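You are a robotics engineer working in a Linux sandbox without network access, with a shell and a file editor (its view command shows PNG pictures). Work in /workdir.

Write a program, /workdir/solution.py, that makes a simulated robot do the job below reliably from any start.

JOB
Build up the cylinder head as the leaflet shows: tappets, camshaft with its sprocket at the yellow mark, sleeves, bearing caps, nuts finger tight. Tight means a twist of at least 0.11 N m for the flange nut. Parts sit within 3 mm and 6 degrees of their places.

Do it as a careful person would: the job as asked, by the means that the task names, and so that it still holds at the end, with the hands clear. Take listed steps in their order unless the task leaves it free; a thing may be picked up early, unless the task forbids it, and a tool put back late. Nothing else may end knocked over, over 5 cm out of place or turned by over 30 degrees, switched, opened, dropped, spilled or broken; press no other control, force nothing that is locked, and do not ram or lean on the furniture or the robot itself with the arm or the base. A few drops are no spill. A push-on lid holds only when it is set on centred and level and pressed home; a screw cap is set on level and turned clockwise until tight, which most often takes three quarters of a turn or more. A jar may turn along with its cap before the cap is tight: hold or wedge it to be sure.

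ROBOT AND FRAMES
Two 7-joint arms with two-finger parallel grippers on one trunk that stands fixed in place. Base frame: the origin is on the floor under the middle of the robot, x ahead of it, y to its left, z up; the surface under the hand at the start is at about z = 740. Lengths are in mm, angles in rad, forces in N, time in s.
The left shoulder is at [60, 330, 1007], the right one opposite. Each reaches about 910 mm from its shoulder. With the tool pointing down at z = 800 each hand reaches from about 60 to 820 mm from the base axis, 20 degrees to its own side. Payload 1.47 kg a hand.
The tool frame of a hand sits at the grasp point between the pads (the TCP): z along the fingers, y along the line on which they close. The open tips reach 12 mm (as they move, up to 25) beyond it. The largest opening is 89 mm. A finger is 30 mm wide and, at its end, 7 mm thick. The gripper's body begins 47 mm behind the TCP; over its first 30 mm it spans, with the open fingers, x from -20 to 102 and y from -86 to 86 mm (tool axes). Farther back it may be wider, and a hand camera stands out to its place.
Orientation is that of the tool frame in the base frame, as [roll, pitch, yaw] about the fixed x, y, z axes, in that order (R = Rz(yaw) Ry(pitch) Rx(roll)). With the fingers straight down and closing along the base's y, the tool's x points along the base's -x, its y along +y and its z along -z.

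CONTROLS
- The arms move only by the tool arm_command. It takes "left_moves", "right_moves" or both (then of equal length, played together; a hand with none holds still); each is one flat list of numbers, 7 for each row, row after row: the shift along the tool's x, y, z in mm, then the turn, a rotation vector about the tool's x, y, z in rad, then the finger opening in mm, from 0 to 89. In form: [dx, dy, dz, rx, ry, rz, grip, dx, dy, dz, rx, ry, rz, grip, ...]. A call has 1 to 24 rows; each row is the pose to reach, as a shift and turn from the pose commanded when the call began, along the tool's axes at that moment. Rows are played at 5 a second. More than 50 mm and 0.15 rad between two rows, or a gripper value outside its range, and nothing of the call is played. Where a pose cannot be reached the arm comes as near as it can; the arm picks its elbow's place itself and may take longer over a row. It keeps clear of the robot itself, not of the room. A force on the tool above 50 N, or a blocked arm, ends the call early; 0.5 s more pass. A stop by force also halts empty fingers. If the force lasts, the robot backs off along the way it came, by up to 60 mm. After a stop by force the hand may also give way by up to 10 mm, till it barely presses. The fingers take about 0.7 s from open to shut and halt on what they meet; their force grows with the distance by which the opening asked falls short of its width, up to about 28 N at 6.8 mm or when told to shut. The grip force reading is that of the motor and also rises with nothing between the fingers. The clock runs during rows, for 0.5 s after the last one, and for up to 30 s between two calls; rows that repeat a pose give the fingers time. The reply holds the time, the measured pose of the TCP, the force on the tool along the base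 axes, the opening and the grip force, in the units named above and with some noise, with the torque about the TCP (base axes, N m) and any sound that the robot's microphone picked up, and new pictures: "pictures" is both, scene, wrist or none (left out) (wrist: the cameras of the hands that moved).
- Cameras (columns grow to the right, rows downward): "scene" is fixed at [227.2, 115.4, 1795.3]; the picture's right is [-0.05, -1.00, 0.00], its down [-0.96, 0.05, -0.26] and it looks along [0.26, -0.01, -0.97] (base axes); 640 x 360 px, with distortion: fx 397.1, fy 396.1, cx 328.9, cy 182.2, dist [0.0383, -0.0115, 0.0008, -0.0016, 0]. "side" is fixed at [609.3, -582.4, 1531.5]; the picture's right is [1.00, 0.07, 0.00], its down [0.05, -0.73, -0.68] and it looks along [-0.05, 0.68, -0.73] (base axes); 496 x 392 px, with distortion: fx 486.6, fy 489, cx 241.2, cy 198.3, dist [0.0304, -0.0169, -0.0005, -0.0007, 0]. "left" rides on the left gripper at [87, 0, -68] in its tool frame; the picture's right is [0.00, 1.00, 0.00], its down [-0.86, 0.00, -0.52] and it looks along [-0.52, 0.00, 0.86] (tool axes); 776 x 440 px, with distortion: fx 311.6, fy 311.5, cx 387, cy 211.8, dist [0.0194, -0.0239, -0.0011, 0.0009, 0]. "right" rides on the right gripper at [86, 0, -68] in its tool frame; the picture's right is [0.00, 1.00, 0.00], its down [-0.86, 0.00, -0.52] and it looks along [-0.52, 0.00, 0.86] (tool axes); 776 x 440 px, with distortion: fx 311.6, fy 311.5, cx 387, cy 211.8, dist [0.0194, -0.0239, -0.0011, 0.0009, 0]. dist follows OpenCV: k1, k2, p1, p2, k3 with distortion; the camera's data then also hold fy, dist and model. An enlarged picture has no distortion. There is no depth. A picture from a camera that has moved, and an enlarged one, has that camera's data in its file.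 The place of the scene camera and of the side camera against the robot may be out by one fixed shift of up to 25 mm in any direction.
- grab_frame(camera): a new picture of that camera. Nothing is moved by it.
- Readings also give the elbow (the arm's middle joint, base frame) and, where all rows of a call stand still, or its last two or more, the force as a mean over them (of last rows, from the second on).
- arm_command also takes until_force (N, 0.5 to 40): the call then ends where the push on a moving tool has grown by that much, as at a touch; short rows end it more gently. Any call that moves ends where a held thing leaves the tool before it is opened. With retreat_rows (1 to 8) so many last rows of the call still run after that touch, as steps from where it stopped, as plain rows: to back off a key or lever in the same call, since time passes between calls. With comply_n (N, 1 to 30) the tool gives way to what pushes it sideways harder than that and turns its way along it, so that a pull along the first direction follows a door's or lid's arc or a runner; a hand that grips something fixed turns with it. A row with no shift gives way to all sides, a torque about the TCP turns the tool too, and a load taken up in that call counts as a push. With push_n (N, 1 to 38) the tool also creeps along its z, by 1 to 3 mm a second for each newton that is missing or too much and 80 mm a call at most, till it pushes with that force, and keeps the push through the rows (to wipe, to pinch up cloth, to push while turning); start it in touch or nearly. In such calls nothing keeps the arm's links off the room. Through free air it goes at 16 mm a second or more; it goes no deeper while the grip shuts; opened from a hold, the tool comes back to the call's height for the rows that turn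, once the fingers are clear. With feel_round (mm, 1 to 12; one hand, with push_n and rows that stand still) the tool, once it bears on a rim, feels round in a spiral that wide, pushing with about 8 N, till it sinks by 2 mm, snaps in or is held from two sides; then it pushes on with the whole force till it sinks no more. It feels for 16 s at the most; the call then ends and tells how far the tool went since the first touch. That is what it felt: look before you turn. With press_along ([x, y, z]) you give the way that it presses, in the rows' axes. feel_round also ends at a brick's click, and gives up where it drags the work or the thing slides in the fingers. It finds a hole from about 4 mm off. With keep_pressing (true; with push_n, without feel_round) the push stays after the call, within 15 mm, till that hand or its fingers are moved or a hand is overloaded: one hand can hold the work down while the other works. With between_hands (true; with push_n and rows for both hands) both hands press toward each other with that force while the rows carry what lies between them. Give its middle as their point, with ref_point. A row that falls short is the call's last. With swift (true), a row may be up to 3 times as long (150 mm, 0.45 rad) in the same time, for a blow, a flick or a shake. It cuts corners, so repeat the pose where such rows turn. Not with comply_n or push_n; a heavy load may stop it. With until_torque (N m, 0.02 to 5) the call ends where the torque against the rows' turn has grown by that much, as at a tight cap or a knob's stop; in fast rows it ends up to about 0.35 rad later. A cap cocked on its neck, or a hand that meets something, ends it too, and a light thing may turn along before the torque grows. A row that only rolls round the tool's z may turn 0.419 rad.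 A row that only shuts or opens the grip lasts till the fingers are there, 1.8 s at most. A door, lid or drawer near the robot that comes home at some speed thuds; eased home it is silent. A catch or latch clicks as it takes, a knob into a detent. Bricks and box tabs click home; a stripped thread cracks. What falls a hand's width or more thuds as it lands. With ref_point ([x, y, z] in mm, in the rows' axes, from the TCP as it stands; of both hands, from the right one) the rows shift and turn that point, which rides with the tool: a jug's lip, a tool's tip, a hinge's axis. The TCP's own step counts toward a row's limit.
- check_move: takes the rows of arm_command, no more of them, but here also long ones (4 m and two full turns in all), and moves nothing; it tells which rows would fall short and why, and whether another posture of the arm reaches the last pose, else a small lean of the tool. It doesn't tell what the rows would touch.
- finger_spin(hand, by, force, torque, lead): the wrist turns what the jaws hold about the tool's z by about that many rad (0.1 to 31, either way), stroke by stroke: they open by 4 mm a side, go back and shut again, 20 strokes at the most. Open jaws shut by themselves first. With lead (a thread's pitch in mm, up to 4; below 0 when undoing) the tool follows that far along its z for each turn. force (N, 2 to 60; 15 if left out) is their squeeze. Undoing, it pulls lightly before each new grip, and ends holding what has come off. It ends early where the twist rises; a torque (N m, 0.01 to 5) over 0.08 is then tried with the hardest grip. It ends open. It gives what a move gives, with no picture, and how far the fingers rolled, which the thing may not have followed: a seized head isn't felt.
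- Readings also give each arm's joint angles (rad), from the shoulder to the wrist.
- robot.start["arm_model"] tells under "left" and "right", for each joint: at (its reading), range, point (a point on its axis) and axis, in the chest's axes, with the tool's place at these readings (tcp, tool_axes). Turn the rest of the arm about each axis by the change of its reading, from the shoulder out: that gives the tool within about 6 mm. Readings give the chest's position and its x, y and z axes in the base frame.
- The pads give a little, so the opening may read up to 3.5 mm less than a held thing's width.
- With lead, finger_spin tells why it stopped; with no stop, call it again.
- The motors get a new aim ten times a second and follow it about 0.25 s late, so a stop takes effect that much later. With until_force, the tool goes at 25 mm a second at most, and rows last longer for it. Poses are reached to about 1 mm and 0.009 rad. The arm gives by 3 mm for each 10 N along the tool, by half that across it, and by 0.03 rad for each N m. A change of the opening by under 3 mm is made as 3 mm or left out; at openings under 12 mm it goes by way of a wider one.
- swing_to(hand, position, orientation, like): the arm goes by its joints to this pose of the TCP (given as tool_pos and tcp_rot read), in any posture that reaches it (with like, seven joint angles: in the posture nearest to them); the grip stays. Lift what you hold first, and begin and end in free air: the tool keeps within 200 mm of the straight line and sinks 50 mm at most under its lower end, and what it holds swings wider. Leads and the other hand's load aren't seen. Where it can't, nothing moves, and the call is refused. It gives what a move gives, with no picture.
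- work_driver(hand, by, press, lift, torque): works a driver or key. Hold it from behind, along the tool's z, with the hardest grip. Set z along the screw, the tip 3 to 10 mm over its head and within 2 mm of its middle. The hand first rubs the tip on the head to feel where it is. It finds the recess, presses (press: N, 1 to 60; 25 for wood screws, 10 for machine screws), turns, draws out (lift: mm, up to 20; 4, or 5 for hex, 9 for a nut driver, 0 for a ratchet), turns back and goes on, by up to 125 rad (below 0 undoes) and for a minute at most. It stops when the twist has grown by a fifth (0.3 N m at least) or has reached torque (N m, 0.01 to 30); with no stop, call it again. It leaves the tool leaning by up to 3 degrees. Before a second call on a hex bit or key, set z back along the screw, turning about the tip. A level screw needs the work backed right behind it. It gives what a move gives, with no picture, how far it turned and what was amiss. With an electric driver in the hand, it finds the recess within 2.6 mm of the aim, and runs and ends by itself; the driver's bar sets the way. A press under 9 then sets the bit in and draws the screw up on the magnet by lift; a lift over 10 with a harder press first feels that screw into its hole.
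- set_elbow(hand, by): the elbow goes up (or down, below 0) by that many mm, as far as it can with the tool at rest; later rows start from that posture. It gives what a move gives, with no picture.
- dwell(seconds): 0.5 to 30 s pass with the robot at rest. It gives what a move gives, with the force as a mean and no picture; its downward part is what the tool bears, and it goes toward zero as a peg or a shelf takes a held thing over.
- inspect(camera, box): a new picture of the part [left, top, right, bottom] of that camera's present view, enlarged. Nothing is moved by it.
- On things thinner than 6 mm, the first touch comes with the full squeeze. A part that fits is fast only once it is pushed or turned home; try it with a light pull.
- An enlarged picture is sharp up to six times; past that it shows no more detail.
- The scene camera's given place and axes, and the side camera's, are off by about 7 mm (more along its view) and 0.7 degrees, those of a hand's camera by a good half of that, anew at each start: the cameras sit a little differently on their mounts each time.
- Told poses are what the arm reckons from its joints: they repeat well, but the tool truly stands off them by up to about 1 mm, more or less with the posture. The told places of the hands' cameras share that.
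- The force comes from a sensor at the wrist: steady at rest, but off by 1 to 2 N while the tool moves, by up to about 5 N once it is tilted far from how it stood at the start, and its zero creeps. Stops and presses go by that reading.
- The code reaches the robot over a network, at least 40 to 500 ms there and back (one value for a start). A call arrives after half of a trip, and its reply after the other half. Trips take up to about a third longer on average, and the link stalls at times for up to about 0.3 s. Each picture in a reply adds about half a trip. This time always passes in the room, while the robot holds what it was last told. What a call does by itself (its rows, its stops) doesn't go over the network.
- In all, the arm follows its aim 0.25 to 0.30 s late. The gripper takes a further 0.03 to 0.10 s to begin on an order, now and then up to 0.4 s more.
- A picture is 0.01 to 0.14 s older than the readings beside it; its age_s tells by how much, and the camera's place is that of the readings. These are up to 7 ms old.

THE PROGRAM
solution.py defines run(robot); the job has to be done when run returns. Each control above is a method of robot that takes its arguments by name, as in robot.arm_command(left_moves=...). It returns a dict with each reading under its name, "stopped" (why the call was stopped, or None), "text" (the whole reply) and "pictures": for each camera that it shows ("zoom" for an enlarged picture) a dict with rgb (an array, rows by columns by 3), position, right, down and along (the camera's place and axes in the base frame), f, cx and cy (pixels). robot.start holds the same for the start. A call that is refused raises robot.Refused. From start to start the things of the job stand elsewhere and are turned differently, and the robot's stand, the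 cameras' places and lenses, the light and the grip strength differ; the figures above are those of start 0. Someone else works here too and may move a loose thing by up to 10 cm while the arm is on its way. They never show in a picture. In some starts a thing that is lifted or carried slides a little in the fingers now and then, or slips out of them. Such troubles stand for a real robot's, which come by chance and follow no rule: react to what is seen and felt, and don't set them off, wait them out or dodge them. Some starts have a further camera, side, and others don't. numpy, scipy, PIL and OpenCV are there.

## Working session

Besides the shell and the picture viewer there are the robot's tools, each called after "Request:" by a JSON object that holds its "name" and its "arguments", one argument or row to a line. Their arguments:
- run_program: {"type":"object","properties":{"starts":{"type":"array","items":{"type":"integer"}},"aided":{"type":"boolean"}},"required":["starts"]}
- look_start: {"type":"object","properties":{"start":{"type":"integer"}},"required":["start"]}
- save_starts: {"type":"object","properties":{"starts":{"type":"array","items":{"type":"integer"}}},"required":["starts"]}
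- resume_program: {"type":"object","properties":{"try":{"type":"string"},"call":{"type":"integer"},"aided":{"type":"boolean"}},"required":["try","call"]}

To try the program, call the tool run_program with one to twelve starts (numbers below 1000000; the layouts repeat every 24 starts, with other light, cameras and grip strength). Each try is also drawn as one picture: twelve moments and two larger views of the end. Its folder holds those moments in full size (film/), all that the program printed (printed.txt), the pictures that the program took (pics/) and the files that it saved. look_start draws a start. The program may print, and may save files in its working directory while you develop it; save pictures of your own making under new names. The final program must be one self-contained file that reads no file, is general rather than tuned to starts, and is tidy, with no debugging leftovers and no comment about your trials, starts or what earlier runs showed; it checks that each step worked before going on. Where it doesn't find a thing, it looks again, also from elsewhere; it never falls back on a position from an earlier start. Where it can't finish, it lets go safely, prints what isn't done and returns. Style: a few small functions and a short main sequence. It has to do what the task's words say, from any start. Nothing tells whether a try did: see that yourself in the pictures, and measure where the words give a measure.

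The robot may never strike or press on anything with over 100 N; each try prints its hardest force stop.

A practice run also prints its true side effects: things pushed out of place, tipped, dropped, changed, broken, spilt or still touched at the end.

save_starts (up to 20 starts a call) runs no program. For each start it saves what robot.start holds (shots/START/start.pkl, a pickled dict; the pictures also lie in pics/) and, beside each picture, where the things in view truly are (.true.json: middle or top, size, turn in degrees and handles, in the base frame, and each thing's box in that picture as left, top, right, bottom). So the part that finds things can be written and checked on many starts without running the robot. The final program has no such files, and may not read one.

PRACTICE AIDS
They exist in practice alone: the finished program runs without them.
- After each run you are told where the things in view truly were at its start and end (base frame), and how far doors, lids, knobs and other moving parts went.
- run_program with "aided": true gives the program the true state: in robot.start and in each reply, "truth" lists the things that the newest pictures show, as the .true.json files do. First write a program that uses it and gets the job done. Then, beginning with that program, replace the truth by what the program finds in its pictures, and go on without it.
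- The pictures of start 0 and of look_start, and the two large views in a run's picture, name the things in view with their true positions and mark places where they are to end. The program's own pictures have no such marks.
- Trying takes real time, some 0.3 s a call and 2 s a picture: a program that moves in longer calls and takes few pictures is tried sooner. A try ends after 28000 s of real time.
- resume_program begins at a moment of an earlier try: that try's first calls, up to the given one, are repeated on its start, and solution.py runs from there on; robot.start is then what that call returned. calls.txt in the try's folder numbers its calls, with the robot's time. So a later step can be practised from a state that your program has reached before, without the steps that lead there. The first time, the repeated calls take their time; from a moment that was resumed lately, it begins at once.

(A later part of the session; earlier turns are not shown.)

```bash
cd /workdir && cat src/c_hand.py
```

```text
# ---------------------------------------------------------------- the arms

CLEAR, CRUISE = 918.0, 955.0   # TCP heights at which the fingers, and all that they may hold, are above the studs


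def attitude(yaw, lean=0.0, roll=0.0):
    """Fingers down with the camera towards `yaw`, tips swung that way by `lean` and sideways by `roll`."""
    return frame(yaw=yaw, pitch=-lean, roll=np.pi + roll)


class Hand:
    """One arm with its gripper and camera."""

    def __init__(self, robot, side):
        self.robot, self.side = robot, side
        self.note(robot.start)
        self.outward = 1 if side == "left" else -1
        self.shoulder = np.array(robot.start["chest position"]) + [60, 330 * self.outward, 0]
        self.grip = 89.0   # `aim` and `grip` are what the arm and the fingers were last told, `pose` and `gap` what they read
        self.correction = np.eye(4)
        self.lens = View(robot.start["pictures"][side], self.correction)
        self.mount = inv(self.pose) @ self.lens.told
        self.rest = frame(300, 400 * self.outward, 1120) @ attitude(0)
        self.head, self.shunned = None, []   # the head as this arm reckons it, and poses at which a step failed

    def reading(self, name):
        return np.array(self.reply[f"{self.side}_{name}"])

    def note(self, reply):
        self.reply = reply
        self.aim = self.pose = frame(*self.reading("tool_pos"), *self.reading("tcp_rot")[::-1])
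        self.gap = float(self.reading("finger_gap"))

    def order(self, control, **arguments):
        try:
            self.note(control(**arguments))
        except self.robot.Refused as refusal:
            raise Trouble(f"the {self.side} arm refused: {refusal}") from refusal

    def bearing(self, pose):
        return np.arctan2(*(pose[:3, 3] - self.shoulder)[1::-1])

    def winding(self, pose):
        """How far the wrist is turned from having the camera face away from the shoulder."""
        return heading(frame(yaw=-self.bearing(pose)) @ pose)

    def line(self, start, goal, step):
        """Poses at most `step` apart on the straight way to `goal`."""
        first, last = (np.array([*pose[:3, 3], self.bearing(pose) + self.winding(pose), np.arcsin(-pose[2, 0]),
                                 np.arctan2(-pose[2, 1], -pose[2, 2])]) for pose in (start, goal))
        count = 1 + int(max(apart(start, goal) / step, norm((last - first)[3:]) / 0.13))
        return [frame(*values) @ attitude(0) for values in np.linspace(first, last, count + 1)[1:]]

    def comfort(self, pose):
        """Room left (as mm) before the arm is stretched, folded up, against the trunk, straight in the wrist or wound up."""
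        axis = pose[:3, 2]
        flange = pose[:3, 3] - 247 * axis - self.shoulder
        outward = unit(flange - axis * (flange @ axis))
        wrist = flange - 76 * outward
        span, level = norm(wrist), norm(wrist[:2])
        slope = np.arctan2(wrist[2], level) - np.arccos(np.clip((span ** 2 + 34700) / (702.4 * span), -1, 1)) - 0.22
        forearm = np.r_[np.cos(slope) * wrist[:2] / level, np.sin(slope)]
        return min(644 - span, level - 200, flange[0] - 120, 150 * (forearm @ outward - 0.3), 500 * (-0.45 - axis[2]),
                   100 * (2.85 - abs(self.winding(pose))))

    def within_reach(self, pose):
        """The pose, moved towards or away from the shoulder as far as the arm needs."""
        way = np.r_[unit((pose[:3, 3] - self.shoulder)[:2]), 0]
        shifted = (frame(*way * by) @ pose for by in sorted(range(-300, 301, 5), key=abs))
        return next((p for p in shifted if self.comfort(p) > 5), pose)

    def play(self, poses, grips=None, **options):
        """One row for each pose; tells whether the call was stopped."""
        back, grips = inv(self.aim), grips or [self.grip] * len(poses)
        rows = [float(v) for pose, grip in zip(poses, grips) for v in (*to_twist(back @ pose), grip)]
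        self.order(self.robot.arm_command, **{f"{self.side}_moves": rows}, **options)
        stopped = self.reply["stopped"] is not None
        self.aim, self.grip = self.pose if stopped or "push_n" in options else poses[-1], grips[-1]
        return stopped

    def move(self, *goals, step=45.0):
        """Go straight from pose to pose through free air."""
        path = [pose for start, goal in zip((self.aim, *goals), goals) for pose in self.line(start, goal, step)]
        for first in range(0, len(path), 24):
            if self.play(path[first:first + 24]):
                raise Trouble(f"the {self.side} arm was {self.reply['stopped']}")
        lag = to_twist(inv(self.aim) @ self.pose)
        self.aim = self.aim @ from_twist(lag if norm(lag[:3]) > 1.5 else 0.35 * lag)

    def feel(self, goal, force=6.0, step=2.5):
        """Go slowly to the pose; tells whether something was met on the way."""
        path = self.line(self.aim, goal, step)
        return any(self.play(path[first:first + 24], until_force=force) for first in range(0, len(path), 24))

    def feel_round(self):
        """Circle under a light push until what is held sinks into its seat."""
        self.play([self.aim] * 2, push_n=10.0, feel_round=3.0, press_along=(-self.aim[2, :3]).tolist())

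    def bear_down(self, force, floor):
        """Push straight down in small steps, easing off any side load, but no lower than `floor`."""
        for _ in range(20):
            load = self.reading("wrist_force")
            step = frame(*0.25 * load[:2], -min(4.0, 0.6 * (force - load[2]) + 0.5))
            if load[2] > force - 1 or self.pose[2, 3] < floor or self.play([step @ self.aim] * 2):
                return

    def set_grip(self, gap):
        self.play([self.aim], [np.clip(gap, 0.0, 89.0)])

    def settle(self, goal):
        """Go to the pose and take out what the arm falls short by."""
        for allowed in 2, 2, 3:
            self.move(goal, step=20.0)
            if apart(self.pose, goal) > 0.9:
                self.play([goal] * 2)
            if apart(self.pose, goal) < allowed:
                return
        raise Trouble(f"the {self.side} arm fell short")

    def way_up(self, pose):
        clear = raised(pose, max(0.0, CLEAR - pose[2, 3]))
        return [clear, self.within_reach(raised(clear, max(0.0, CRUISE - clear[2, 3])))]

    def cross(self, goal, step=45.0):
        """Go up, and across to this high pose on a way that stays within reach."""
        clear, high = self.way_up(self.pose)
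        self.move(clear, high, *map(self.within_reach, self.line(high, goal, step)), step=step)

    def travel(self, goal, step=45.0):
        """Go up, across and down to the pose; where the arm does not follow, begin again from a fresh posture."""
        clear, high = self.way_up(goal)
        for _ in range(2):
            self.cross(high, step)
            if apart(self.pose, high) < 20:
                return self.move(clear, goal, step=step)
            self.park()
        raise Trouble(f"the {self.side} arm fell short")

    def swing_to_rest(self):
        """Take a fresh posture, elbow up and wrist unwound; where there is no way to it, try from farther out."""
        swivel = -self.outward * float(self.bearing(self.rest))
        for _ in range(3):
            with suppress(Trouble):
                return self.order(self.robot.swing_to, hand=self.side, position=self.rest[:3, 3].tolist(),
                                  orientation=[np.pi, 0.0, 0.0], like=[swivel, -0.7, 0.0, 2.2, 0.0, 1.6, swivel])
            with suppress(Trouble):
                self.play([frame(ahead) @ self.aim for ahead in (40, 80)])
                self.order(self.robot.set_elbow, hand=self.side, by=150.0)

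    def park(self):
        if apart(self.pose, self.rest) > 10:
            self.cross(self.rest)
            self.swing_to_rest()

    def look(self, at=None, width=None):
        """A picture, enlarged to about `width` mm around the point `at` if that is given."""
        if at is None:
            picture = self.robot.grab_frame(camera=self.side)["pictures"][self.side]
        else:
            self.lens.pose = self.pose @ self.mount @ self.correction
            size = self.lens.size
            half = size * np.clip(width / self.lens.pixel_size(at) / size[0], 1 / 6, 0.9) / 2
            centre = np.clip(self.lens.project([at])[0], half, size - half)
            box = [int(v) for v in (*(centre - half), *(centre + half))]
            picture = self.robot.inspect(camera=self.side, box=box)["pictures"]["zoom"]
        view = View(picture, self.correction)
        self.pose = view.told @ inv(self.mount)
        view.fingers = [solid.moved(self.pose) for solid in finger_solids(self.gap)]
        return view

    def camera_over(self, point, height, yaw=0.0, lean=0.54):
        """The tool pose, within reach, that has the camera `height` above the point."""
        turned = attitude(yaw, lean)
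        return self.within_reach(frame(*point + [0, 0, height] - (turned @ self.mount)[:3, 3]) @ turned)


# ---------------------------------------------------------------- finding the head

def fit_head(hand, guess, play):
    """The head's pose as one enlarged picture shows it; `play` is how far off the guess may be."""
    view = hand.look(apply(guess, [0, 0, 100]), 360)
    starts = [pose for by in (-8, 0, 8) for pose in search(view, HEAD, raised(guess, by), play, np.radians([-2, -1, 0, 1, 2]))]
    fits = [refine(view, HEAD, refine(view, HEAD, pose, FREE, 3.0)[0], FREE) for pose in starts]
    return view, *max(fits + [(guess, 0.0)], key=lambda fit: fit[1])


def find_head(hand):
    for x, y in (520, 40), (400, 40), (560, 200), (400, 200):
        hand.move(hand.camera_over(np.array([x, y * hand.outward, BENCH]), 470))
        view = hand.look()
        for pose in search(view, HEAD, frame(x + 60, 0, BENCH, -QUARTER), 330, np.radians(np.arange(-30, 31, 2)), count=3):
            pose = search(view, HEAD, pose, 30, np.radians([-2, -1, 0, 1, 2]))[0]
            _, pose, score = fit_head(hand, pose, 20)
            if score > 0.5:
                return frame(*pose[:2, 3], BENCH, heading(pose))
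    raise Trouble("the cylinder head was not found")


def calibrate(hand, guess):
    """See the head from several sides; find where it stands and how the camera really sits on the hand."""
    sightings = []
    for turn, lean, ahead in (0.0, 0.1, 60), (-1.1, 0.5, 0), (0.0, 0.7, -40), (1.1, 0.5, 0):
        yaw = hand.bearing(guess) * 0.7 + turn
        hand.move(hand.camera_over(apply(guess, [0, ahead, 0]), 370, yaw, lean))
        view, pose, score = fit_head(hand, guess, 20)
        if score > 0.5:
            points = HEAD.visible(pose, view.eye, view.fingers)[0][::5]
            points = points[view.inside(view.project(points))]
            sightings.append((view, apply(inv(pose), points), view.project(points), view.pixel_size(pose[:3, 3])))
    if len(sightings) < 3:
        raise Trouble(f"the {hand.side} camera did not see the head well")

    def misfit(values):
        head, correction = guess @ frame(*values[:4]), from_twist(values[4:])
        errors = [(view.project(apply(head, points), view.told @ correction) - pixels).ravel() * size / np.sqrt(len(points))
                  for view, points, pixels, size in sightings]
        return np.concatenate(errors + [[(head[2, 3] - BENCH) * 0.3], values[4:7] * 0.03, values[7:] * 20])

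    values = least_squares(misfit, np.zeros(10), x_scale=[1, 1, 1, 0.01, 1, 1, 1, 0.01, 0.01, 0.01]).x
    hand.head, hand.correction = guess @ frame(*values[:4]), from_twist(values[4:])
```

```bash
cd /workdir && cat src/d_parts.py
```

```text
# ---------------------------------------------------------------- finding the loose parts

SMALL_PARTS = [SMALL_TAPPET, LARGE_TAPPET, SLEEVE, CAP, NUT]
TILTS = [frame(pitch=tilt) for tilt in np.radians(range(-150, 181, 30))] + [frame(roll=-1.83), frame(roll=1.83)]   # how a fallen part may lie
LOOKOUTS = [(-140, -230), (-240, 0), (0, -70), (140, -230), (240, 0)]   # in the head's frame
FARTHER_LOOKOUTS = [(300, -160), (100, 120), (0, -300), (-300, -160), (-100, 120)]
CAMSHAFT_REST = [block(-75, 75, -28, 28, -34, -26)] + [block(x - 8, x + 8, -28, 28, -34, 0) for x in TOWERS]
ENGINE = [block(371, 800, 6, 128, 0, 12), block(380, 800, 12, 115, 0, 112), post(24, 100, 135, 435, 38)]   # bolted on beside the head


class Cell:
    """The two hands and all that is known about the bench. Mounted parts are in the head's frame."""

    def __init__(self, robot):
        self.hands = [Hand(robot, side) for side in ("left", "right")]
        self.at_work, self.head, self.loose, self.mounted, self.rest = None, None, [], [], []
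        self.found, self.views = [], {}   # the parts as first seen on the bench, and a picture from each lookout

    def note(self, part):
        self.loose.append(part)
        self.found.append(part)

    def misses(self, shape):
        return sum(part.shape is shape for part in self.loose + self.mounted) < sum(seat.shape is shape for seat in SEATS)

    def built(self, head):
        return [solid for part in self.mounted for solid in part.shape.placed(head @ part.pose)]

    def solids(self):
        fixed = [solid.moved(self.head) for solid in HEAD.solids + ENGINE]
        return fixed + self.built(self.head) + self.rest + [solid for part in self.loose for solid in part.solids]

    def without(self, part):
        cell = copy(self)
        cell.loose = [other for other in self.loose if other is not part]
        return cell

    def clear_for(self, hand):
        for other in self.hands:
            if other is not hand:
                other.park()
        self.at_work = hand
        return hand


def unlike_wood(rgb, valid):
    """Which cells show bare wood, and which differ clearly from the wood around them."""
    warmth = np.log((rgb[..., 0] + 5) / (rgb[..., 2] + 5))
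    warm = valid & (warmth > 0.2)
    usual = np.median(warmth[warm])
    wood = (valid & (abs(warmth - usual) < 0.55 * usual) & (rgb[..., 0] > 0.5 * np.median(rgb[warm, 0]))).astype(np.float32)
    ground = cv2.GaussianBlur(rgb * wood[..., None], (0, 0), 10) / (cv2.GaussianBlur(wood, (0, 0), 10)[..., None] + 1e-6)
    ratio = np.log((rgb + 10) / (ground + 10))
    return wood > 0, valid & ((abs(ratio).max(2) > 0.5) | (abs(ratio[..., 0] - ratio[..., 2]) > 0.55 * usual))


def islands(odd, wood):
    """The boxes of the small odd patches that have mostly wood around them."""
    patches, _ = label(cv2.morphologyEx(odd.astype(np.uint8), cv2.MORPH_CLOSE, None))
    for number, box in enumerate(find_objects(patches), 1):
        patch = (patches == number).astype(np.uint8)
        if patch.sum() > 20 and all(0 < side.start and side.stop < min(len(odd), side.start + 80) for side in box):
            shore = cv2.dilate(patch, None, iterations=7) > cv2.dilate(patch, None, iterations=2)
            if wood[shore].mean() > 0.62:
                yield box


def is_brass(view, shape, pose):
    top = apply(pose, np.vstack([ring(5.2, shape.face - depth)[:, :3] for depth in (0, 5)]))
    red, _, blue = view.colours(view.project(top)).T + 5
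    return np.median(red / blue) > 1.7


def locate(view, shape, guess, play, turns=(0.0,), count=1, blockers=()):
    """Fits of a part that rests near `guess`, as (pose, score), the best first."""
    poses = search(view, shape, guess, play, turns, count=count, blockers=view.fingers) + [guess] * (count == 1)
    poses += [pose @ frame(yaw=np.pi) for pose in poses if shape is CAP]
    slack = np.array([5, 5, 0, 0, 0, 0 if len(shape.turns) == 1 and abs(guess[2, 2]) > 0.9 else 0.2])
    fits = [refine(view, shape, pose, slack, blockers=blockers, axes=frame(*shape.middle(pose))) for pose in poses]
    return sorted(fits, key=lambda fit: -fit[1])


def identify(hand, cell, point, size, likeness=0.5):
    """Enlarge a spot on the bench and note the parts that stand there."""
    view, fits = hand.look(point, 2 * size + 70), []
    for shape in (shape for shape in SMALL_PARTS if shape is not CAP or size > 50):
        for pose, score in locate(view, shape, frame(*point[:2], BENCH), size / 2 + 8, shape.turns, 2):
            if score > likeness and is_brass(view, shape, pose) == (shape is SLEEVE):
                fits.append((score ** 2 * len(shape.visible(pose, view.eye)[0]), Part(shape, pose)))
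    for _, part in sorted(fits, key=lambda fit: -fit[0]):
        if distance_to(cell.solids())(part.middle[None])[0] > 5:
            cell.note(part)


class Overhead:
    """A picture redrawn as a map of the bench around a point, with the cells that show wood and those that do not."""

    def __init__(self, view, around, half):
        self.view, self.half, self.centre = view, half, np.r_[around[:2], BENCH + 10]
        self.rgb, self.valid, self.ticks = view.from_above(self.centre, half, 1.5)
        self.valid &= ~self.covered(view.fingers, 4)
        self.wood, self.odd = unlike_wood(self.rgb, self.valid)

    def covered(self, solids, margin=0):
        """Which cells the solids hide."""
        eye, mask = self.view.eye, np.zeros(self.rgb.shape[:2], np.uint8)
        for solid in solids:
            rays = solid.skin(1000) - eye
            points = eye + rays * (self.centre[2] - eye[2]) / np.minimum(rays[:, 2:], -5)
            cells = np.round(((points - self.centre)[:, :2] - self.ticks[0]) / 1.5).astype(np.int32)
            cv2.fillConvexPoly(mask, cv2.convexHull(cells), 1)
        return cv2.dilate(mask, np.ones((1 + 2 * int(margin / 1.5),) * 2, np.uint8)) > 0

    def shows_gone(self, part):
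        place = self.covered(part.solids)
        return (place.sum() > 50 and norm(part.middle - self.centre) < self.half - 40
                and self.valid[place].mean() > 0.9 and self.odd[place].mean() < 0.1)

    def differs_from(self, earlier):
        """Which cells have another brightness or colour than in an earlier picture from the same place."""
        rgb, valid, _ = earlier.from_above(self.centre, self.half, 1.5)
        new, old = (np.log(image + 20) @ np.float32([[0.3, 1.5], [0.4, 0], [0.3, -1.5]]) for image in (self.rgb, rgb))
        old += np.median((new - old)[self.wood & valid], axis=0)
        return valid & (np.maximum(new - cv2.dilate(old, None), cv2.erode(old, None) - new).max(2) > 0.25)


def take_stock(hand, cell, overhead):
    """Forget the parts that have gone from this map, and add those that stand alone on the bare bench."""
    cell.loose = [part for part in cell.loose if not overhead.shows_gone(part)]
    known, ticks = overhead.covered(cell.solids(), 6), overhead.ticks
    for rows, columns in islands(overhead.odd & ~known, overhead.wood & ~known):
        size = max(np.ptp(ticks[rows]), np.ptp(ticks[columns]))
        identify(hand, cell, overhead.centre + [ticks[columns].mean(), ticks[rows].mean(), 0], size)


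def find_camshaft(hand, cell, view):
    guess = frame(*view.eye[:2], BENCH + 34, heading(cell.head))
    for pose in search(view, CAMSHAFT, guess, 220, CAMSHAFT.turns, 2.0, 2, view.fingers):
        near = hand.look(pose[:3, 3], 380)
        for pose, score in locate(near, CAMSHAFT, pose, 25, np.radians([-2, -1, 0, 1, 2])):
            if score > 0.4:
                cell.note(Part(CAMSHAFT, pose))
                cell.rest = [solid.moved(pose) for solid in CAMSHAFT_REST]
                return


def find_by_outline(hand, cell, view, shape):
    """Look closely where the part's outline best suits the picture and nothing is known to stand."""
    room = distance_to(cell.solids() + view.fingers)
    poses = search(view, shape, frame(*view.eye[:2], BENCH), 220, shape.turns, 1.0, 25, view.fingers)
    points = [point for point in map(shape.middle, poses) if room(np.linspace(point, view.eye, 40)[:-6]).min() > 3]
    for point in points[:2]:
        if cell.misses(shape):
            identify(hand, cell, point, 60 if shape is CAP else 30, 0.65)


def vantage(cell, eyes, best_lean):
    """The hand, made ready, and its poses that bring the camera nearest to these points, looking down."""
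    options = []
    for hand, yaw, lean in itertools.product(cell.hands, (0, -0.6, 0.6, -1.2, 1.2), (0.3, 0.54)):
        poses = [hand.camera_over(np.array(eye), 0, yaw, lean) for eye in eyes]
        off = norm([(pose @ hand.mount)[:3, 3] - eye for pose, eye in zip(poses, eyes)])
        options.append((off + 20 * abs(yaw) + 60 * abs(lean - best_lean) + 10 * abs(hand.bearing(poses[0])), hand, poses))
    _, hand, poses = min(options, key=lambda option: option[0])
    cell.clear_for(hand).grip = 15.0
    return hand, poses


def look_down(cell, lookout):
    hand, poses = vantage(cell, [apply(cell.head, [*lookout, 340])], 0.54)
    hand.travel(poses[0])
    view = hand.look()
    return hand, Overhead(view, view.eye, 300)


def comb(cell, shape):
    """Go from lookout to lookout for as long as such a part is missing."""
    for lookout in LOOKOUTS + FARTHER_LOOKOUTS:
        if cell.misses(shape):
            hand, overhead = look_down(cell, lookout)
            if shape is CAMSHAFT:
                find_camshaft(hand, cell, overhead.view)
            else:
                find_by_outline(hand, cell, overhead.view, shape)


def survey(cell):
    """Note the parts that stand on the bench, and keep the pictures to compare with."""
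    for lookout in LOOKOUTS:
        hand, overhead = look_down(cell, lookout)
        cell.views[lookout] = overhead.view
        if cell.misses(CAMSHAFT):
            find_camshaft(hand, cell, overhead.view)
        take_stock(hand, cell, overhead)
    for shape in [CAMSHAFT] + SMALL_PARTS:
        comb(cell, shape)


# ---------------------------------------------------------------- finding a part that has fallen or been moved

def new_spots(cell, overhead, earlier, shape):
    """The points where something of about this size has appeared, the clearest first."""
    changed = overhead.differs_from(earlier) | overhead.covered([part.solids[0] for part in cell.found if part.shape is shape])
    known = overhead.covered(cell.built(cell.head) + [solid for part in cell.loose for solid in part.solids], 2)
    new = changed & ~known & (overhead.odd | overhead.covered(HEAD.placed(cell.head)))
    share = cv2.GaussianBlur(new.astype(np.float32), (0, 0), shape.face / 4)
    rows, columns = np.nonzero((share == maximum_filter(share, 25)) & (share > 0.35))
    solid, eye = distance_to(cell.solids()), overhead.view.eye
    for k in np.argsort(-share[rows, columns])[:4]:
        ray = np.linspace(eye, overhead.centre + [overhead.ticks[columns[k]], overhead.ticks[rows[k]], 0], 120)
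        hits = np.flatnonzero(solid(ray) < 0)
        yield ray[hits[0] - 4 if len(hits) else -1]


def changes(cell, shape):
    """Such points as seen from one lookout after another."""
    for lookout in LOOKOUTS:
        _, overhead = look_down(cell, lookout)
        cell.loose = [part for part in cell.loose if not overhead.shows_gone(part)]
        yield from new_spots(cell, overhead, cell.views[lookout], shape)


def fit_in_both(views, shape, pose, around):
    """Move a pose from the first picture along its line of sight until it suits the second too and rests on something.

    Gives the pose and its score."""
    sight, room = unit(shape.middle(pose) - views[0].eye), distance_to(around)

    def fit(view, start, slack, span):
        axes = frame(*shape.middle(start), np.arctan2(sight[1], sight[0]), np.arccos(sight[2]))
        found, score = refine(view, shape, start, np.array(slack), span, around, axes)
        return found, score - 0.015 * max(0, abs(room(apply(found, shape.edges[:, :3])).min()) - 2)

    pose, _ = max((fit(views[1], frame(*sight * by) @ pose, [0.5, 0.5, 4, 0.1, 0.1, 0.03], 2.0) for by in range(-30, 31, 5)),
                  key=lambda result: result[1])
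    first = fit(views[0], pose, [2, 2, 0.1, 0.1, 0.1, 0.1], 1.5)
    second = fit(views[1], first[0], [0.5, 0.5, 3, 0.02, 0.02, 0.01], 1.0)
    sunk = BENCH - apply(second[0], shape.edges[:, :3])[:, 2].min()
    return frame(*sight / sight[2] * sunk * (abs(sunk) < 5)) @ second[0], (first[1] + second[1]) / 2


def examine(cell, shape, point):
    """See a spot from two sides; the best fit of the part there, however it may lie, as (pose, score)."""
    views, fits = [], []
    around = within(80, point, cell.solids())
    hand, poses = vantage(cell, [[*(point + side * cell.head[:3, 0])[:2], BENCH + 320] for side in (-55, 55)], 0.3)
    for pose in poses:
        hand.travel(pose)
        views.append(hand.look(point, 140))
    for tilt, pair in itertools.product(TILTS, (views, views[::-1])):
        turns = shape.turns if abs(tilt[2, 2]) > 0.9 else ALL_ROUND[:18]
        for pose, score in locate(pair[0], shape, frame(*point - shape.middle(tilt)) @ tilt, 22, turns, 2, around):
            pose, score = fit_in_both(pair, shape, pose, around) if score > 0.33 else (pose, score)
            DEBUG("    ident", shape.name, shape.middle(pose).round(), pose[:3, 2].round(1), "%.2f" % score) if score > 0.45 else 0
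            if score > 0.5 and distance_to(around)(shape.middle(pose)[None])[0] > 2:
                fits.append((pose, score))
    return max(fits, key=lambda fit: (fit[1] - 0.4) * sum(len(shape.visible(fit[0], view.eye, around)[0]) for view in views),
               default=(None, 0.0))


def search_for(cell, shape, hints=()):
    """If such a part is missing, look at the hinted points, then wherever something has changed, then all over the bench."""
    pose, score = None, 0.0
    for point in itertools.chain(hints, changes(cell, shape)) if cell.misses(shape) and shape in SMALL_PARTS else ():
        pose, score = max((pose, score), examine(cell, shape, point), key=lambda fit: fit[1])
        if score > 0.68:
            break
    else:
        comb(cell, shape)
    if score and cell.misses(shape):
        cell.loose.append(Part(shape, pose @ frame(z=shape.face, pitch=np.pi) if shape is SLEEVE and pose[2, 2] < 0 else pose))
```

```bash
cd /workdir && cat src/e_plan.py
```

```text
# ---------------------------------------------------------------- choosing how to hold a part

LEANS = np.radians([-22, -12, 0, 8, 15, 20, 25, 30, 35, 41])
FINELY = np.radians(np.arange(0, 360, 5))
STROKE = np.pi / 3   # a nut is turned on by one flat at a time


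@dataclass
class Grasp:
    pose: np.ndarray   # of the tool, in the part's frame
    width: float
    cost: float
    spare: float = 11.0   # how much wider the fingers are on their way down


@dataclass
class Handling:
    """How a kind of part is held, and how it goes onto its seat."""
    grasps: list
    pick_turns: list     # turns about the upright that leave the part the same
    seat_turns: list     # the same for its seat
    entry: float         # height above the seat at which it first meets the head
    drops: list          # heights above the seat at which it may be let go
    presses: list        # ways to set the finger tips on its top


def pinch(width, height, along, lean, yaw=0.0, cost=0.0):
    """The grasp that has the point `along` the edge of the finger tips at `height` on the part's axis."""
    return Grasp(frame(z=height) @ attitude(yaw, lean) @ frame(-along, 0, -tip_length(width)), width, cost + 12 * abs(lean - 0.15))


def pinches(width, height, along, yaws=(0.0,), cost=0.0):
    """Such grasps at every lean; the more the tool leans, the more `along` counts."""
    return [pinch(width, height, along * np.clip(lean / 0.3, -1, 1), lean, yaw, cost) for yaw in yaws for lean in LEANS]


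def tappet_grasps(width):
    return pinches(width, 17, -3) + pinches(width, 18, 8, cost=3) + pinches(width, 17, -9, cost=3) + pinches(width, 21, 8, cost=12)


def nut_grasps():
    """Just above the flange; the more the tool leans, the nearer to the pads' lower corner."""
    return [pinch(13, 4.3 + min(6, 15 - abs(along)) * abs(np.sin(lean)), along, lean)
            for lean, along in zip(LEANS, -13 * np.tanh(LEANS / 0.35))]


def lobe_grasps():
    """Across the lobe that is nearest to the camshaft's balance point, leaning round the shaft."""
    grasps, lobe = [], lobe_outline(0, np.radians(26))[:, :3]
    for yaw, lean in itertools.product((0, np.pi), LEANS):
        tool = frame(18, roll=lean) @ attitude(yaw)
        across = lobe @ tool[:3, 1]
        width = np.ptp(across)
        grasps.append(Grasp(tool @ frame(0, across.min() + width / 2, 14 - tip_length(width)), width, 12 * abs(lean - 0.15)))
    return grasps


def presses(height, width=0, alongs=(-13,)):
    """With the lowest corner of the shut fingers, or with their edges on both sides of a stud."""
    return [pinch(width, height, along, lean, cost=80 * lean) for lean in LEANS[LEANS >= 0] for along in alongs]


HANDLING = {
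    SMALL_TAPPET: Handling(tappet_grasps(28), ALL_ROUND, FINELY, 20, [2, 5, 8, 10], presses(28)),
    LARGE_TAPPET: Handling(tappet_grasps(33), ALL_ROUND, FINELY, 20, [2, 5, 8, 10], presses(28)),
    CAMSHAFT: Handling(lobe_grasps(), [0], [0], 16, [0], []),
    SLEEVE: Handling(pinches(12, 7, -8), ALL_ROUND, ALL_ROUND, 35, [8, 12, 16, 20], presses(16, 9, (-7, 0, 7))),
    CAP: Handling(pinches(19.7, 14.5, 8, (QUARTER, -QUARTER)) + pinches(71.7, 8, -4, (0, np.pi), 15),
                  [0], [0], 30, [0, 2, 3.5], presses(20)),
    NUT: Handling(nut_grasps(), np.arange(6) * STROKE, ALL_ROUND, 8, [0], []),
}


@lru_cache
def gripper_points(shut, wide):
    """Points on the fingers, as they sweep between two openings, and on the rest of the gripper."""
    fingers = [solid.skin(4.5) for solid in finger_solids(shut)[::4] + finger_solids(wide)]
    return np.vstack(fingers), np.vstack([solid.skin(10.0) for solid in body_solids(wide)])


def outskirts(cell, pose):
    """Where the gripper had better not go: the leaflet, which slopes up behind the work and this pose, and close to the engine."""
    y = apply(inv(cell.head), pose[:3, 3])[1]
    return [block(-900, 900, 0, 500, -500, 0).moved(cell.head @ frame(y=max(90, y + 25), roll=1.0)),
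            block(350, 900, -15, 500, 0, 150).moved(cell.head)]


def crowding_near(cell, pose, touching=np.inf):
    """A function that gives the cost of a tool pose near `pose`; `touching` is added where the gripper would touch."""
    beyond, solids = distance_to(outskirts(cell, pose)), cell.solids()
    close, near = (distance_to(within(reach, pose[:3, 3], solids)) for reach in (75, 150))

    def crowding(tool, shut, wide):
        fingers, body = (apply(tool, points) for points in gripper_points(shut, wide))
        room = close(fingers).min() - 1
        room = min(room, near(body).min() - 4) if room > -0.7 else room
        return 15 * np.exp(-room / 2) + 40 * (room < 0) + (max(0, -beyond(body).min()) if room > -0.7 else touching)

    return crowding


def strain(hand, tool):
    """A cost for working at this pose and coming down to it from above; infinite out of reach."""
    comfort = min(hand.comfort(tool), hand.comfort(raised(tool, CLEAR - tool[2, 3]))) if tool[2, 2] < -0.45 else -1
    twist = hand.winding(tool) ** 2 + 25 * (max(abs(hand.winding(tool)), abs(heading(tool))) > 2.3)
    failures = sum(apart(pose, tool) < 60 and norm((pose - tool)[:3, :3]) < 0.5 for pose in hand.shunned)
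    return np.inf if comfort < 0 else 20 * np.exp(-comfort / 15) + twist + 60 * (1 + tool[2, 2]) ** 2 + 10 * failures


def cheapest(options, extra):
    """Of (cost, choice) pairs, the one that is cheapest with the slowly computed `extra(choice)` added."""
    best = np.inf, None
    for cost, choice in sorted(options, key=lambda option: option[0]):
        if cost < best[0]:
            more, result = extra(choice)
            if cost + more < best[0]:
                best = cost + more, result
    return best


@dataclass
class Plan:
    hand: Hand
    part: Part
    grasp: Grasp
    start: np.ndarray   # the part's pose, turned so that the grasp fits it
    goal: np.ndarray    # the same where it is to go
    drop: float
    held: np.ndarray = None   # the part's pose in the tool's frame, once it is taken
    home: np.ndarray = None   # the tool's pose that has the part on its seat, once it is on the way there

    @property
    def on_bench(self):
        return self.goal[2, 3] < BENCH + 40


def plan_move(cell, part, goal, handling):
    """The easiest way to carry the part to the pose `goal` in one grasp, as (cost, plan)."""
    sweep = np.linspace(0, -STROKE, 4) if part.shape is NUT and goal[2, 3] > BENCH + 40 else [0]
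    here, there = (crowding_near(cell.without(part), pose) for pose in (part.pose, goal))

    def picking(hand, grasp):
        starts = [part.pose @ frame(yaw=turn) for turn in handling.pick_turns]
        return cheapest([(strain(hand, start @ grasp.pose), start) for start in starts],
                        lambda start: (here(start @ grasp.pose, grasp.width + 1, grasp.width + grasp.spare), start))

    def letting_go(grasp, seat):
        return cheapest([(drop / 2, drop) for drop in handling.drops], lambda drop: (max(
            there(raised(spun(seat, turn), drop) @ grasp.pose, grasp.width + 1, grasp.width + 7) for turn in sweep), (seat, drop)))

    def placing(hand, grasp):
        seats = [spun(goal, turn, part.shape.middle(goal)) for turn in handling.seat_turns]
        return cheapest([(max(strain(hand, spun(seat, turn) @ grasp.pose) for turn in sweep), seat) for seat in seats],
                        lambda seat: letting_go(grasp, seat))

    def carrying(choice):
        first, start = picking(*choice)
        second, end = placing(*choice) if start is not None else (np.inf, None)
        return first + second, end and Plan(choice[0], part, choice[1], start, *end)

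    return cheapest([(grasp.cost, (hand, grasp)) for hand in cell.hands for grasp in handling.grasps], carrying)


def free_places(cell, part):
    """A roomy place before each end of the head. They lie between places where parts stood, and so on the bench."""
    places = np.array([[*(a.pose + b.pose)[:2, 3] / 2, BENCH] for a, b in itertools.combinations(cell.found, 2)])
    x, y, _ = apply(inv(cell.head), places).T
    costs = 0.1 * abs(x) + 0.4 * abs(y + 170) - np.minimum(distance_to(cell.without(part).solids())(places + [0, 0, 10]), 70)
    return [places[np.argmin(costs + 1000 * (x * side < 0))] for side in (-1, 1)]


def plan_stopover(cell, part, goal):
    """The easiest first leg by way of a free place on the bench, where the part can be taken anew, as (cost, plan)."""
    handling = HANDLING[part.shape]
    turns = (0, -1, 1) if part.shape is CAP else (0,)
    stops = [frame(*place, heading(goal) + turn) for place in free_places(cell, part) for turn in turns]
    return cheapest([(plan_move(cell.without(part), Part(part.shape, stop), goal, handling)[0], stop) for stop in stops],
                    lambda stop: plan_move(cell, part, stop, replace(handling, drops=[0])))


@lru_cache
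def all_grasps(shape, slants=(0, QUARTER)):
    """From all sides, closing across the part or along its axis; a nut is taken by its flange."""
    bites = [(0, 10), (-8, 7), (8, 7), (-9.5, 5.5), (9.5, 5.5), (0, 4.5), (-11, 4), (11, 4), (0, 1.5),
             (-16, 4), (16, 4), (0, -3)]   # the last three need flat ends
    grasps = []
    for axes in [frame(roll=slant) for slant in slants] + [frame(yaw=QUARTER)] * (shape is CAP):
        across, ends = shape.edges[:, :3] @ axes[:3, 1], axes[2, 1] > 0.99
        middle = frame(z=1.5 if shape is NUT and axes[2, 1] == 0 else shape.face / 2) @ axes
        for lean, yaw in itertools.product(np.radians(range(-3, 357, 15)), (0, np.pi)):
            for rank, (along, depth) in enumerate(bites if ends else bites[:-3]):
                pose = middle @ attitude(yaw, lean) @ frame(-along, 0, depth - tip_length(np.ptp(across)))
                grasps.append(Grasp(pose, np.ptp(across), 3.0 * rank))
    return grasps


def plan_laying(cell, part, grasps, goals, turns=ALL_ROUND[::2], drops=(0, 4, 8, 12)):
    """The easiest way to lay the part down at one of the (cost, pose) goals, as (cost, plan)."""
    spins = [0] if part.shape is CAP else np.arctan2(part.pose[2, 1], part.pose[2, 0]) + ALL_ROUND[::2]
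    return cheapest([(cost + apart(goal, part.pose) / 20, goal) for cost, goal in goals], lambda goal: plan_move(
        cell, part, goal, Handling([grasp for grasp in grasps if (goal @ grasp.pose)[2, 2] < -0.5], spins, turns, 0, drops, [])))


def plan_standing(cell, part, places):
    """The same for setting it down so nearly upright that it rocks onto its foot. A sleeve stands on either end."""
    tilt, ends = 0.65 if part.shape is NUT else 0.4, (0, np.pi) if part.shape is SLEEVE else (0,)
    goals = [(8 * abs(way), part.shape.laid(frame(pitch=end + way * tilt), place))
             for way, end, place in itertools.product((0, 1, -1), ends, places)]
    grasps = all_grasps(part.shape, slants=(0,)) + (HANDLING[part.shape].grasps if part.upright else [])
    return plan_laying(cell, part, grasps, goals, drops=(0, 3, 6))


def plan_sidelong(cell, part, places):
    """The same for laying it on its side where it can be stood up next."""
    shape, goals = part.shape, []
    for place, turn, way in itertools.product(places, ALL_ROUND[::6], (1, -1) if shape is CAP else (1,)):
        level, steep = (shape.laid(frame(yaw=turn, pitch=way * tilt), place) for tilt in (1.8 if shape is NUT else QUARTER, 1.95))
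        cost, _ = plan_standing(cell.without(part), Part(shape, level), [place])
        goals += [(cost, level), (cost + 8, steep)]
    return plan_laying(cell, part, all_grasps(shape), goals, [0])


def cramped_grasp(cell, hand, part):
    """The firmest grasp that there is room for, at any angle and with the fingers barely open."""
    crowding = crowding_near(cell.without(part), part.pose, 200)

    def grasp_at(values):
        *angles, along, depth, spare = values
        axes = inv(part.pose) @ frame(*part.middle) @ attitude(*angles)
        x, y, z = apply(inv(axes), part.shape.edges[:, :3]).T
        padded, width = y[(abs(x - along) < 12) & (z < depth - 3)], np.ptp(y)
        looseness = width - np.ptp(padded) if len(padded) else width + abs(along) - depth / 2
        pose = axes @ frame(along, y.min() + width / 2, depth - tip_length(width))
        slant = np.sin(2 * np.arcsin(axes[2, 1]))
        return Grasp(pose, round(width), 60 * looseness + 100 * slant ** 2 + 100 * np.exp(-spare / 2), round(spare))

    def cost(values):
        grasp = grasp_at(values)
        tool = part.pose @ grasp.pose
        return grasp.cost + strain(hand, tool) + crowding(tool, grasp.width + 1, grasp.width + grasp.spare)

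    limits = [(-np.pi, np.pi), (-1, 1), (-0.6, 0.6), (-25, 25), (-12, 12), (2, 8)]
    return grasp_at(differential_evolution(cost, limits, strategy="rand1bin", maxiter=200, popsize=10, seed=0, polish=False).x)


def plan_fishing(cell, part, places):
    """The same for bringing it out of a tight spot just as it lies."""
    grasps = [grasp for grasp in (cramped_grasp(cell, hand, part) for hand in cell.hands) if grasp.cost < 300]
    handling = Handling(grasps, [0], ALL_ROUND, 0, [0, 4, 8, 12], [])
    return cheapest([(0, part.shape.laid(part.pose, place)) for place in places], lambda goal: plan_move(cell, part, goal, handling))


def plan_righting(cell, part):
    """Stand a fallen or hemmed-in part up on a free place, else lay it there on its side, else just bring it there."""
    places = free_places(cell, part)
    return plan_standing(cell, part, places)[1] or plan_sidelong(cell, part, places)[1] or plan_fishing(cell, part, places)[1]


def plan_clearing(cell, goal):
    """Move away a part that would be hard to get at under or behind the camshaft's sprocket."""
    overhang, later = distance_to(CAMSHAFT.placed(goal)), copy(cell)
    later.mounted = SEATS
    for part in (part for part in cell.loose if part.shape is not CAMSHAFT):
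        room = overhang(np.array([[*part.middle[:2], goal[2, 3]]]))[0]
        if room < 60 or room < 160 and plan_move(later, part, part.pose, HANDLING[part.shape])[0] > 80:
            plan = plan_stopover(cell, part, part.pose)[1]
            if plan and apart(plan.goal, part.pose) > 60:
                return plan


def choose(cell, seat):
    """The next move that brings a part to this seat or nearer to it."""
    search_for(cell, seat.shape)
    goal, parts = cell.head @ seat.pose, [part for part in cell.loose if part.shape is seat.shape]
    strays = [part for part in parts if not part.upright or part.pose[2, 3] > BENCH + 40]
    plan = plan_righting(cell, strays[0]) if strays else plan_clearing(cell, goal) if seat.shape is CAMSHAFT else None
    parts = [part for part in parts if part.upright]
    if parts and not plan:
        cost, plan = cheapest([(apart(part.pose, goal) / 50, part) for part in parts],
                              lambda part: plan_move(cell, part, goal, HANDLING[seat.shape]))
        if cost > 60 and seat.shape is not CAMSHAFT:
            _, plan = cheapest([(cost, None)] + [(15, part) for part in parts],
                               lambda part: plan_stopover(cell, part, goal) if part else (0, plan))
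            plan = plan or plan_righting(cell, parts[0])
    if not plan:
        raise Trouble(f"no {seat.shape.name} was found where it can be taken")
    return plan


def plan_way(cell, plan, goal):
    """The straight way to the tool pose `goal`, rising no more than the held part and the gripper need to pass."""
    width, start = plan.grasp.width, plan.hand.aim
    points = np.vstack([*gripper_points(width, width), *(solid.skin(6.0) for solid in plan.part.shape.placed(plan.held))])
    room = distance_to(cell.solids() + outskirts(cell, plan.start) + [post(3000, 0, BENCH + 28)])
    way, height = [], min(start[2, 3], goal[2, 3])
    for pose in [start] + plan.hand.line(start, goal, 14.0):
        while height < CRUISE and room(apply(raised(pose, height - pose[2, 3]), points)).min() < 8:
            height += 4
        way[-1:] = [raised(step, height - step[2, 3]) for step in way[-1:] + [pose]]
    return way


def plan_press(cell, seat):
    """The easiest way to set the finger tips on the seated part: a hand, and a grasp in the head's frame."""
    crowding = crowding_near(cell, cell.head @ seat.pose)
    grasps = [Grasp(seat.pose @ frame(yaw=turn) @ press.pose, press.width, press.cost)
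              for press in HANDLING[seat.shape].presses for turn in ALL_ROUND]
    options = [(grasp.cost + strain(hand, cell.head @ grasp.pose), (hand, grasp)) for hand in cell.hands for grasp in grasps]
    choice = cheapest(options, lambda c: (crowding(cell.head @ c[1].pose, c[1].width * 1.4, c[1].width * 2), c))[1]
    if not choice:
        raise Trouble(f"the {seat.shape.name} cannot be pressed home")
    return choice
```

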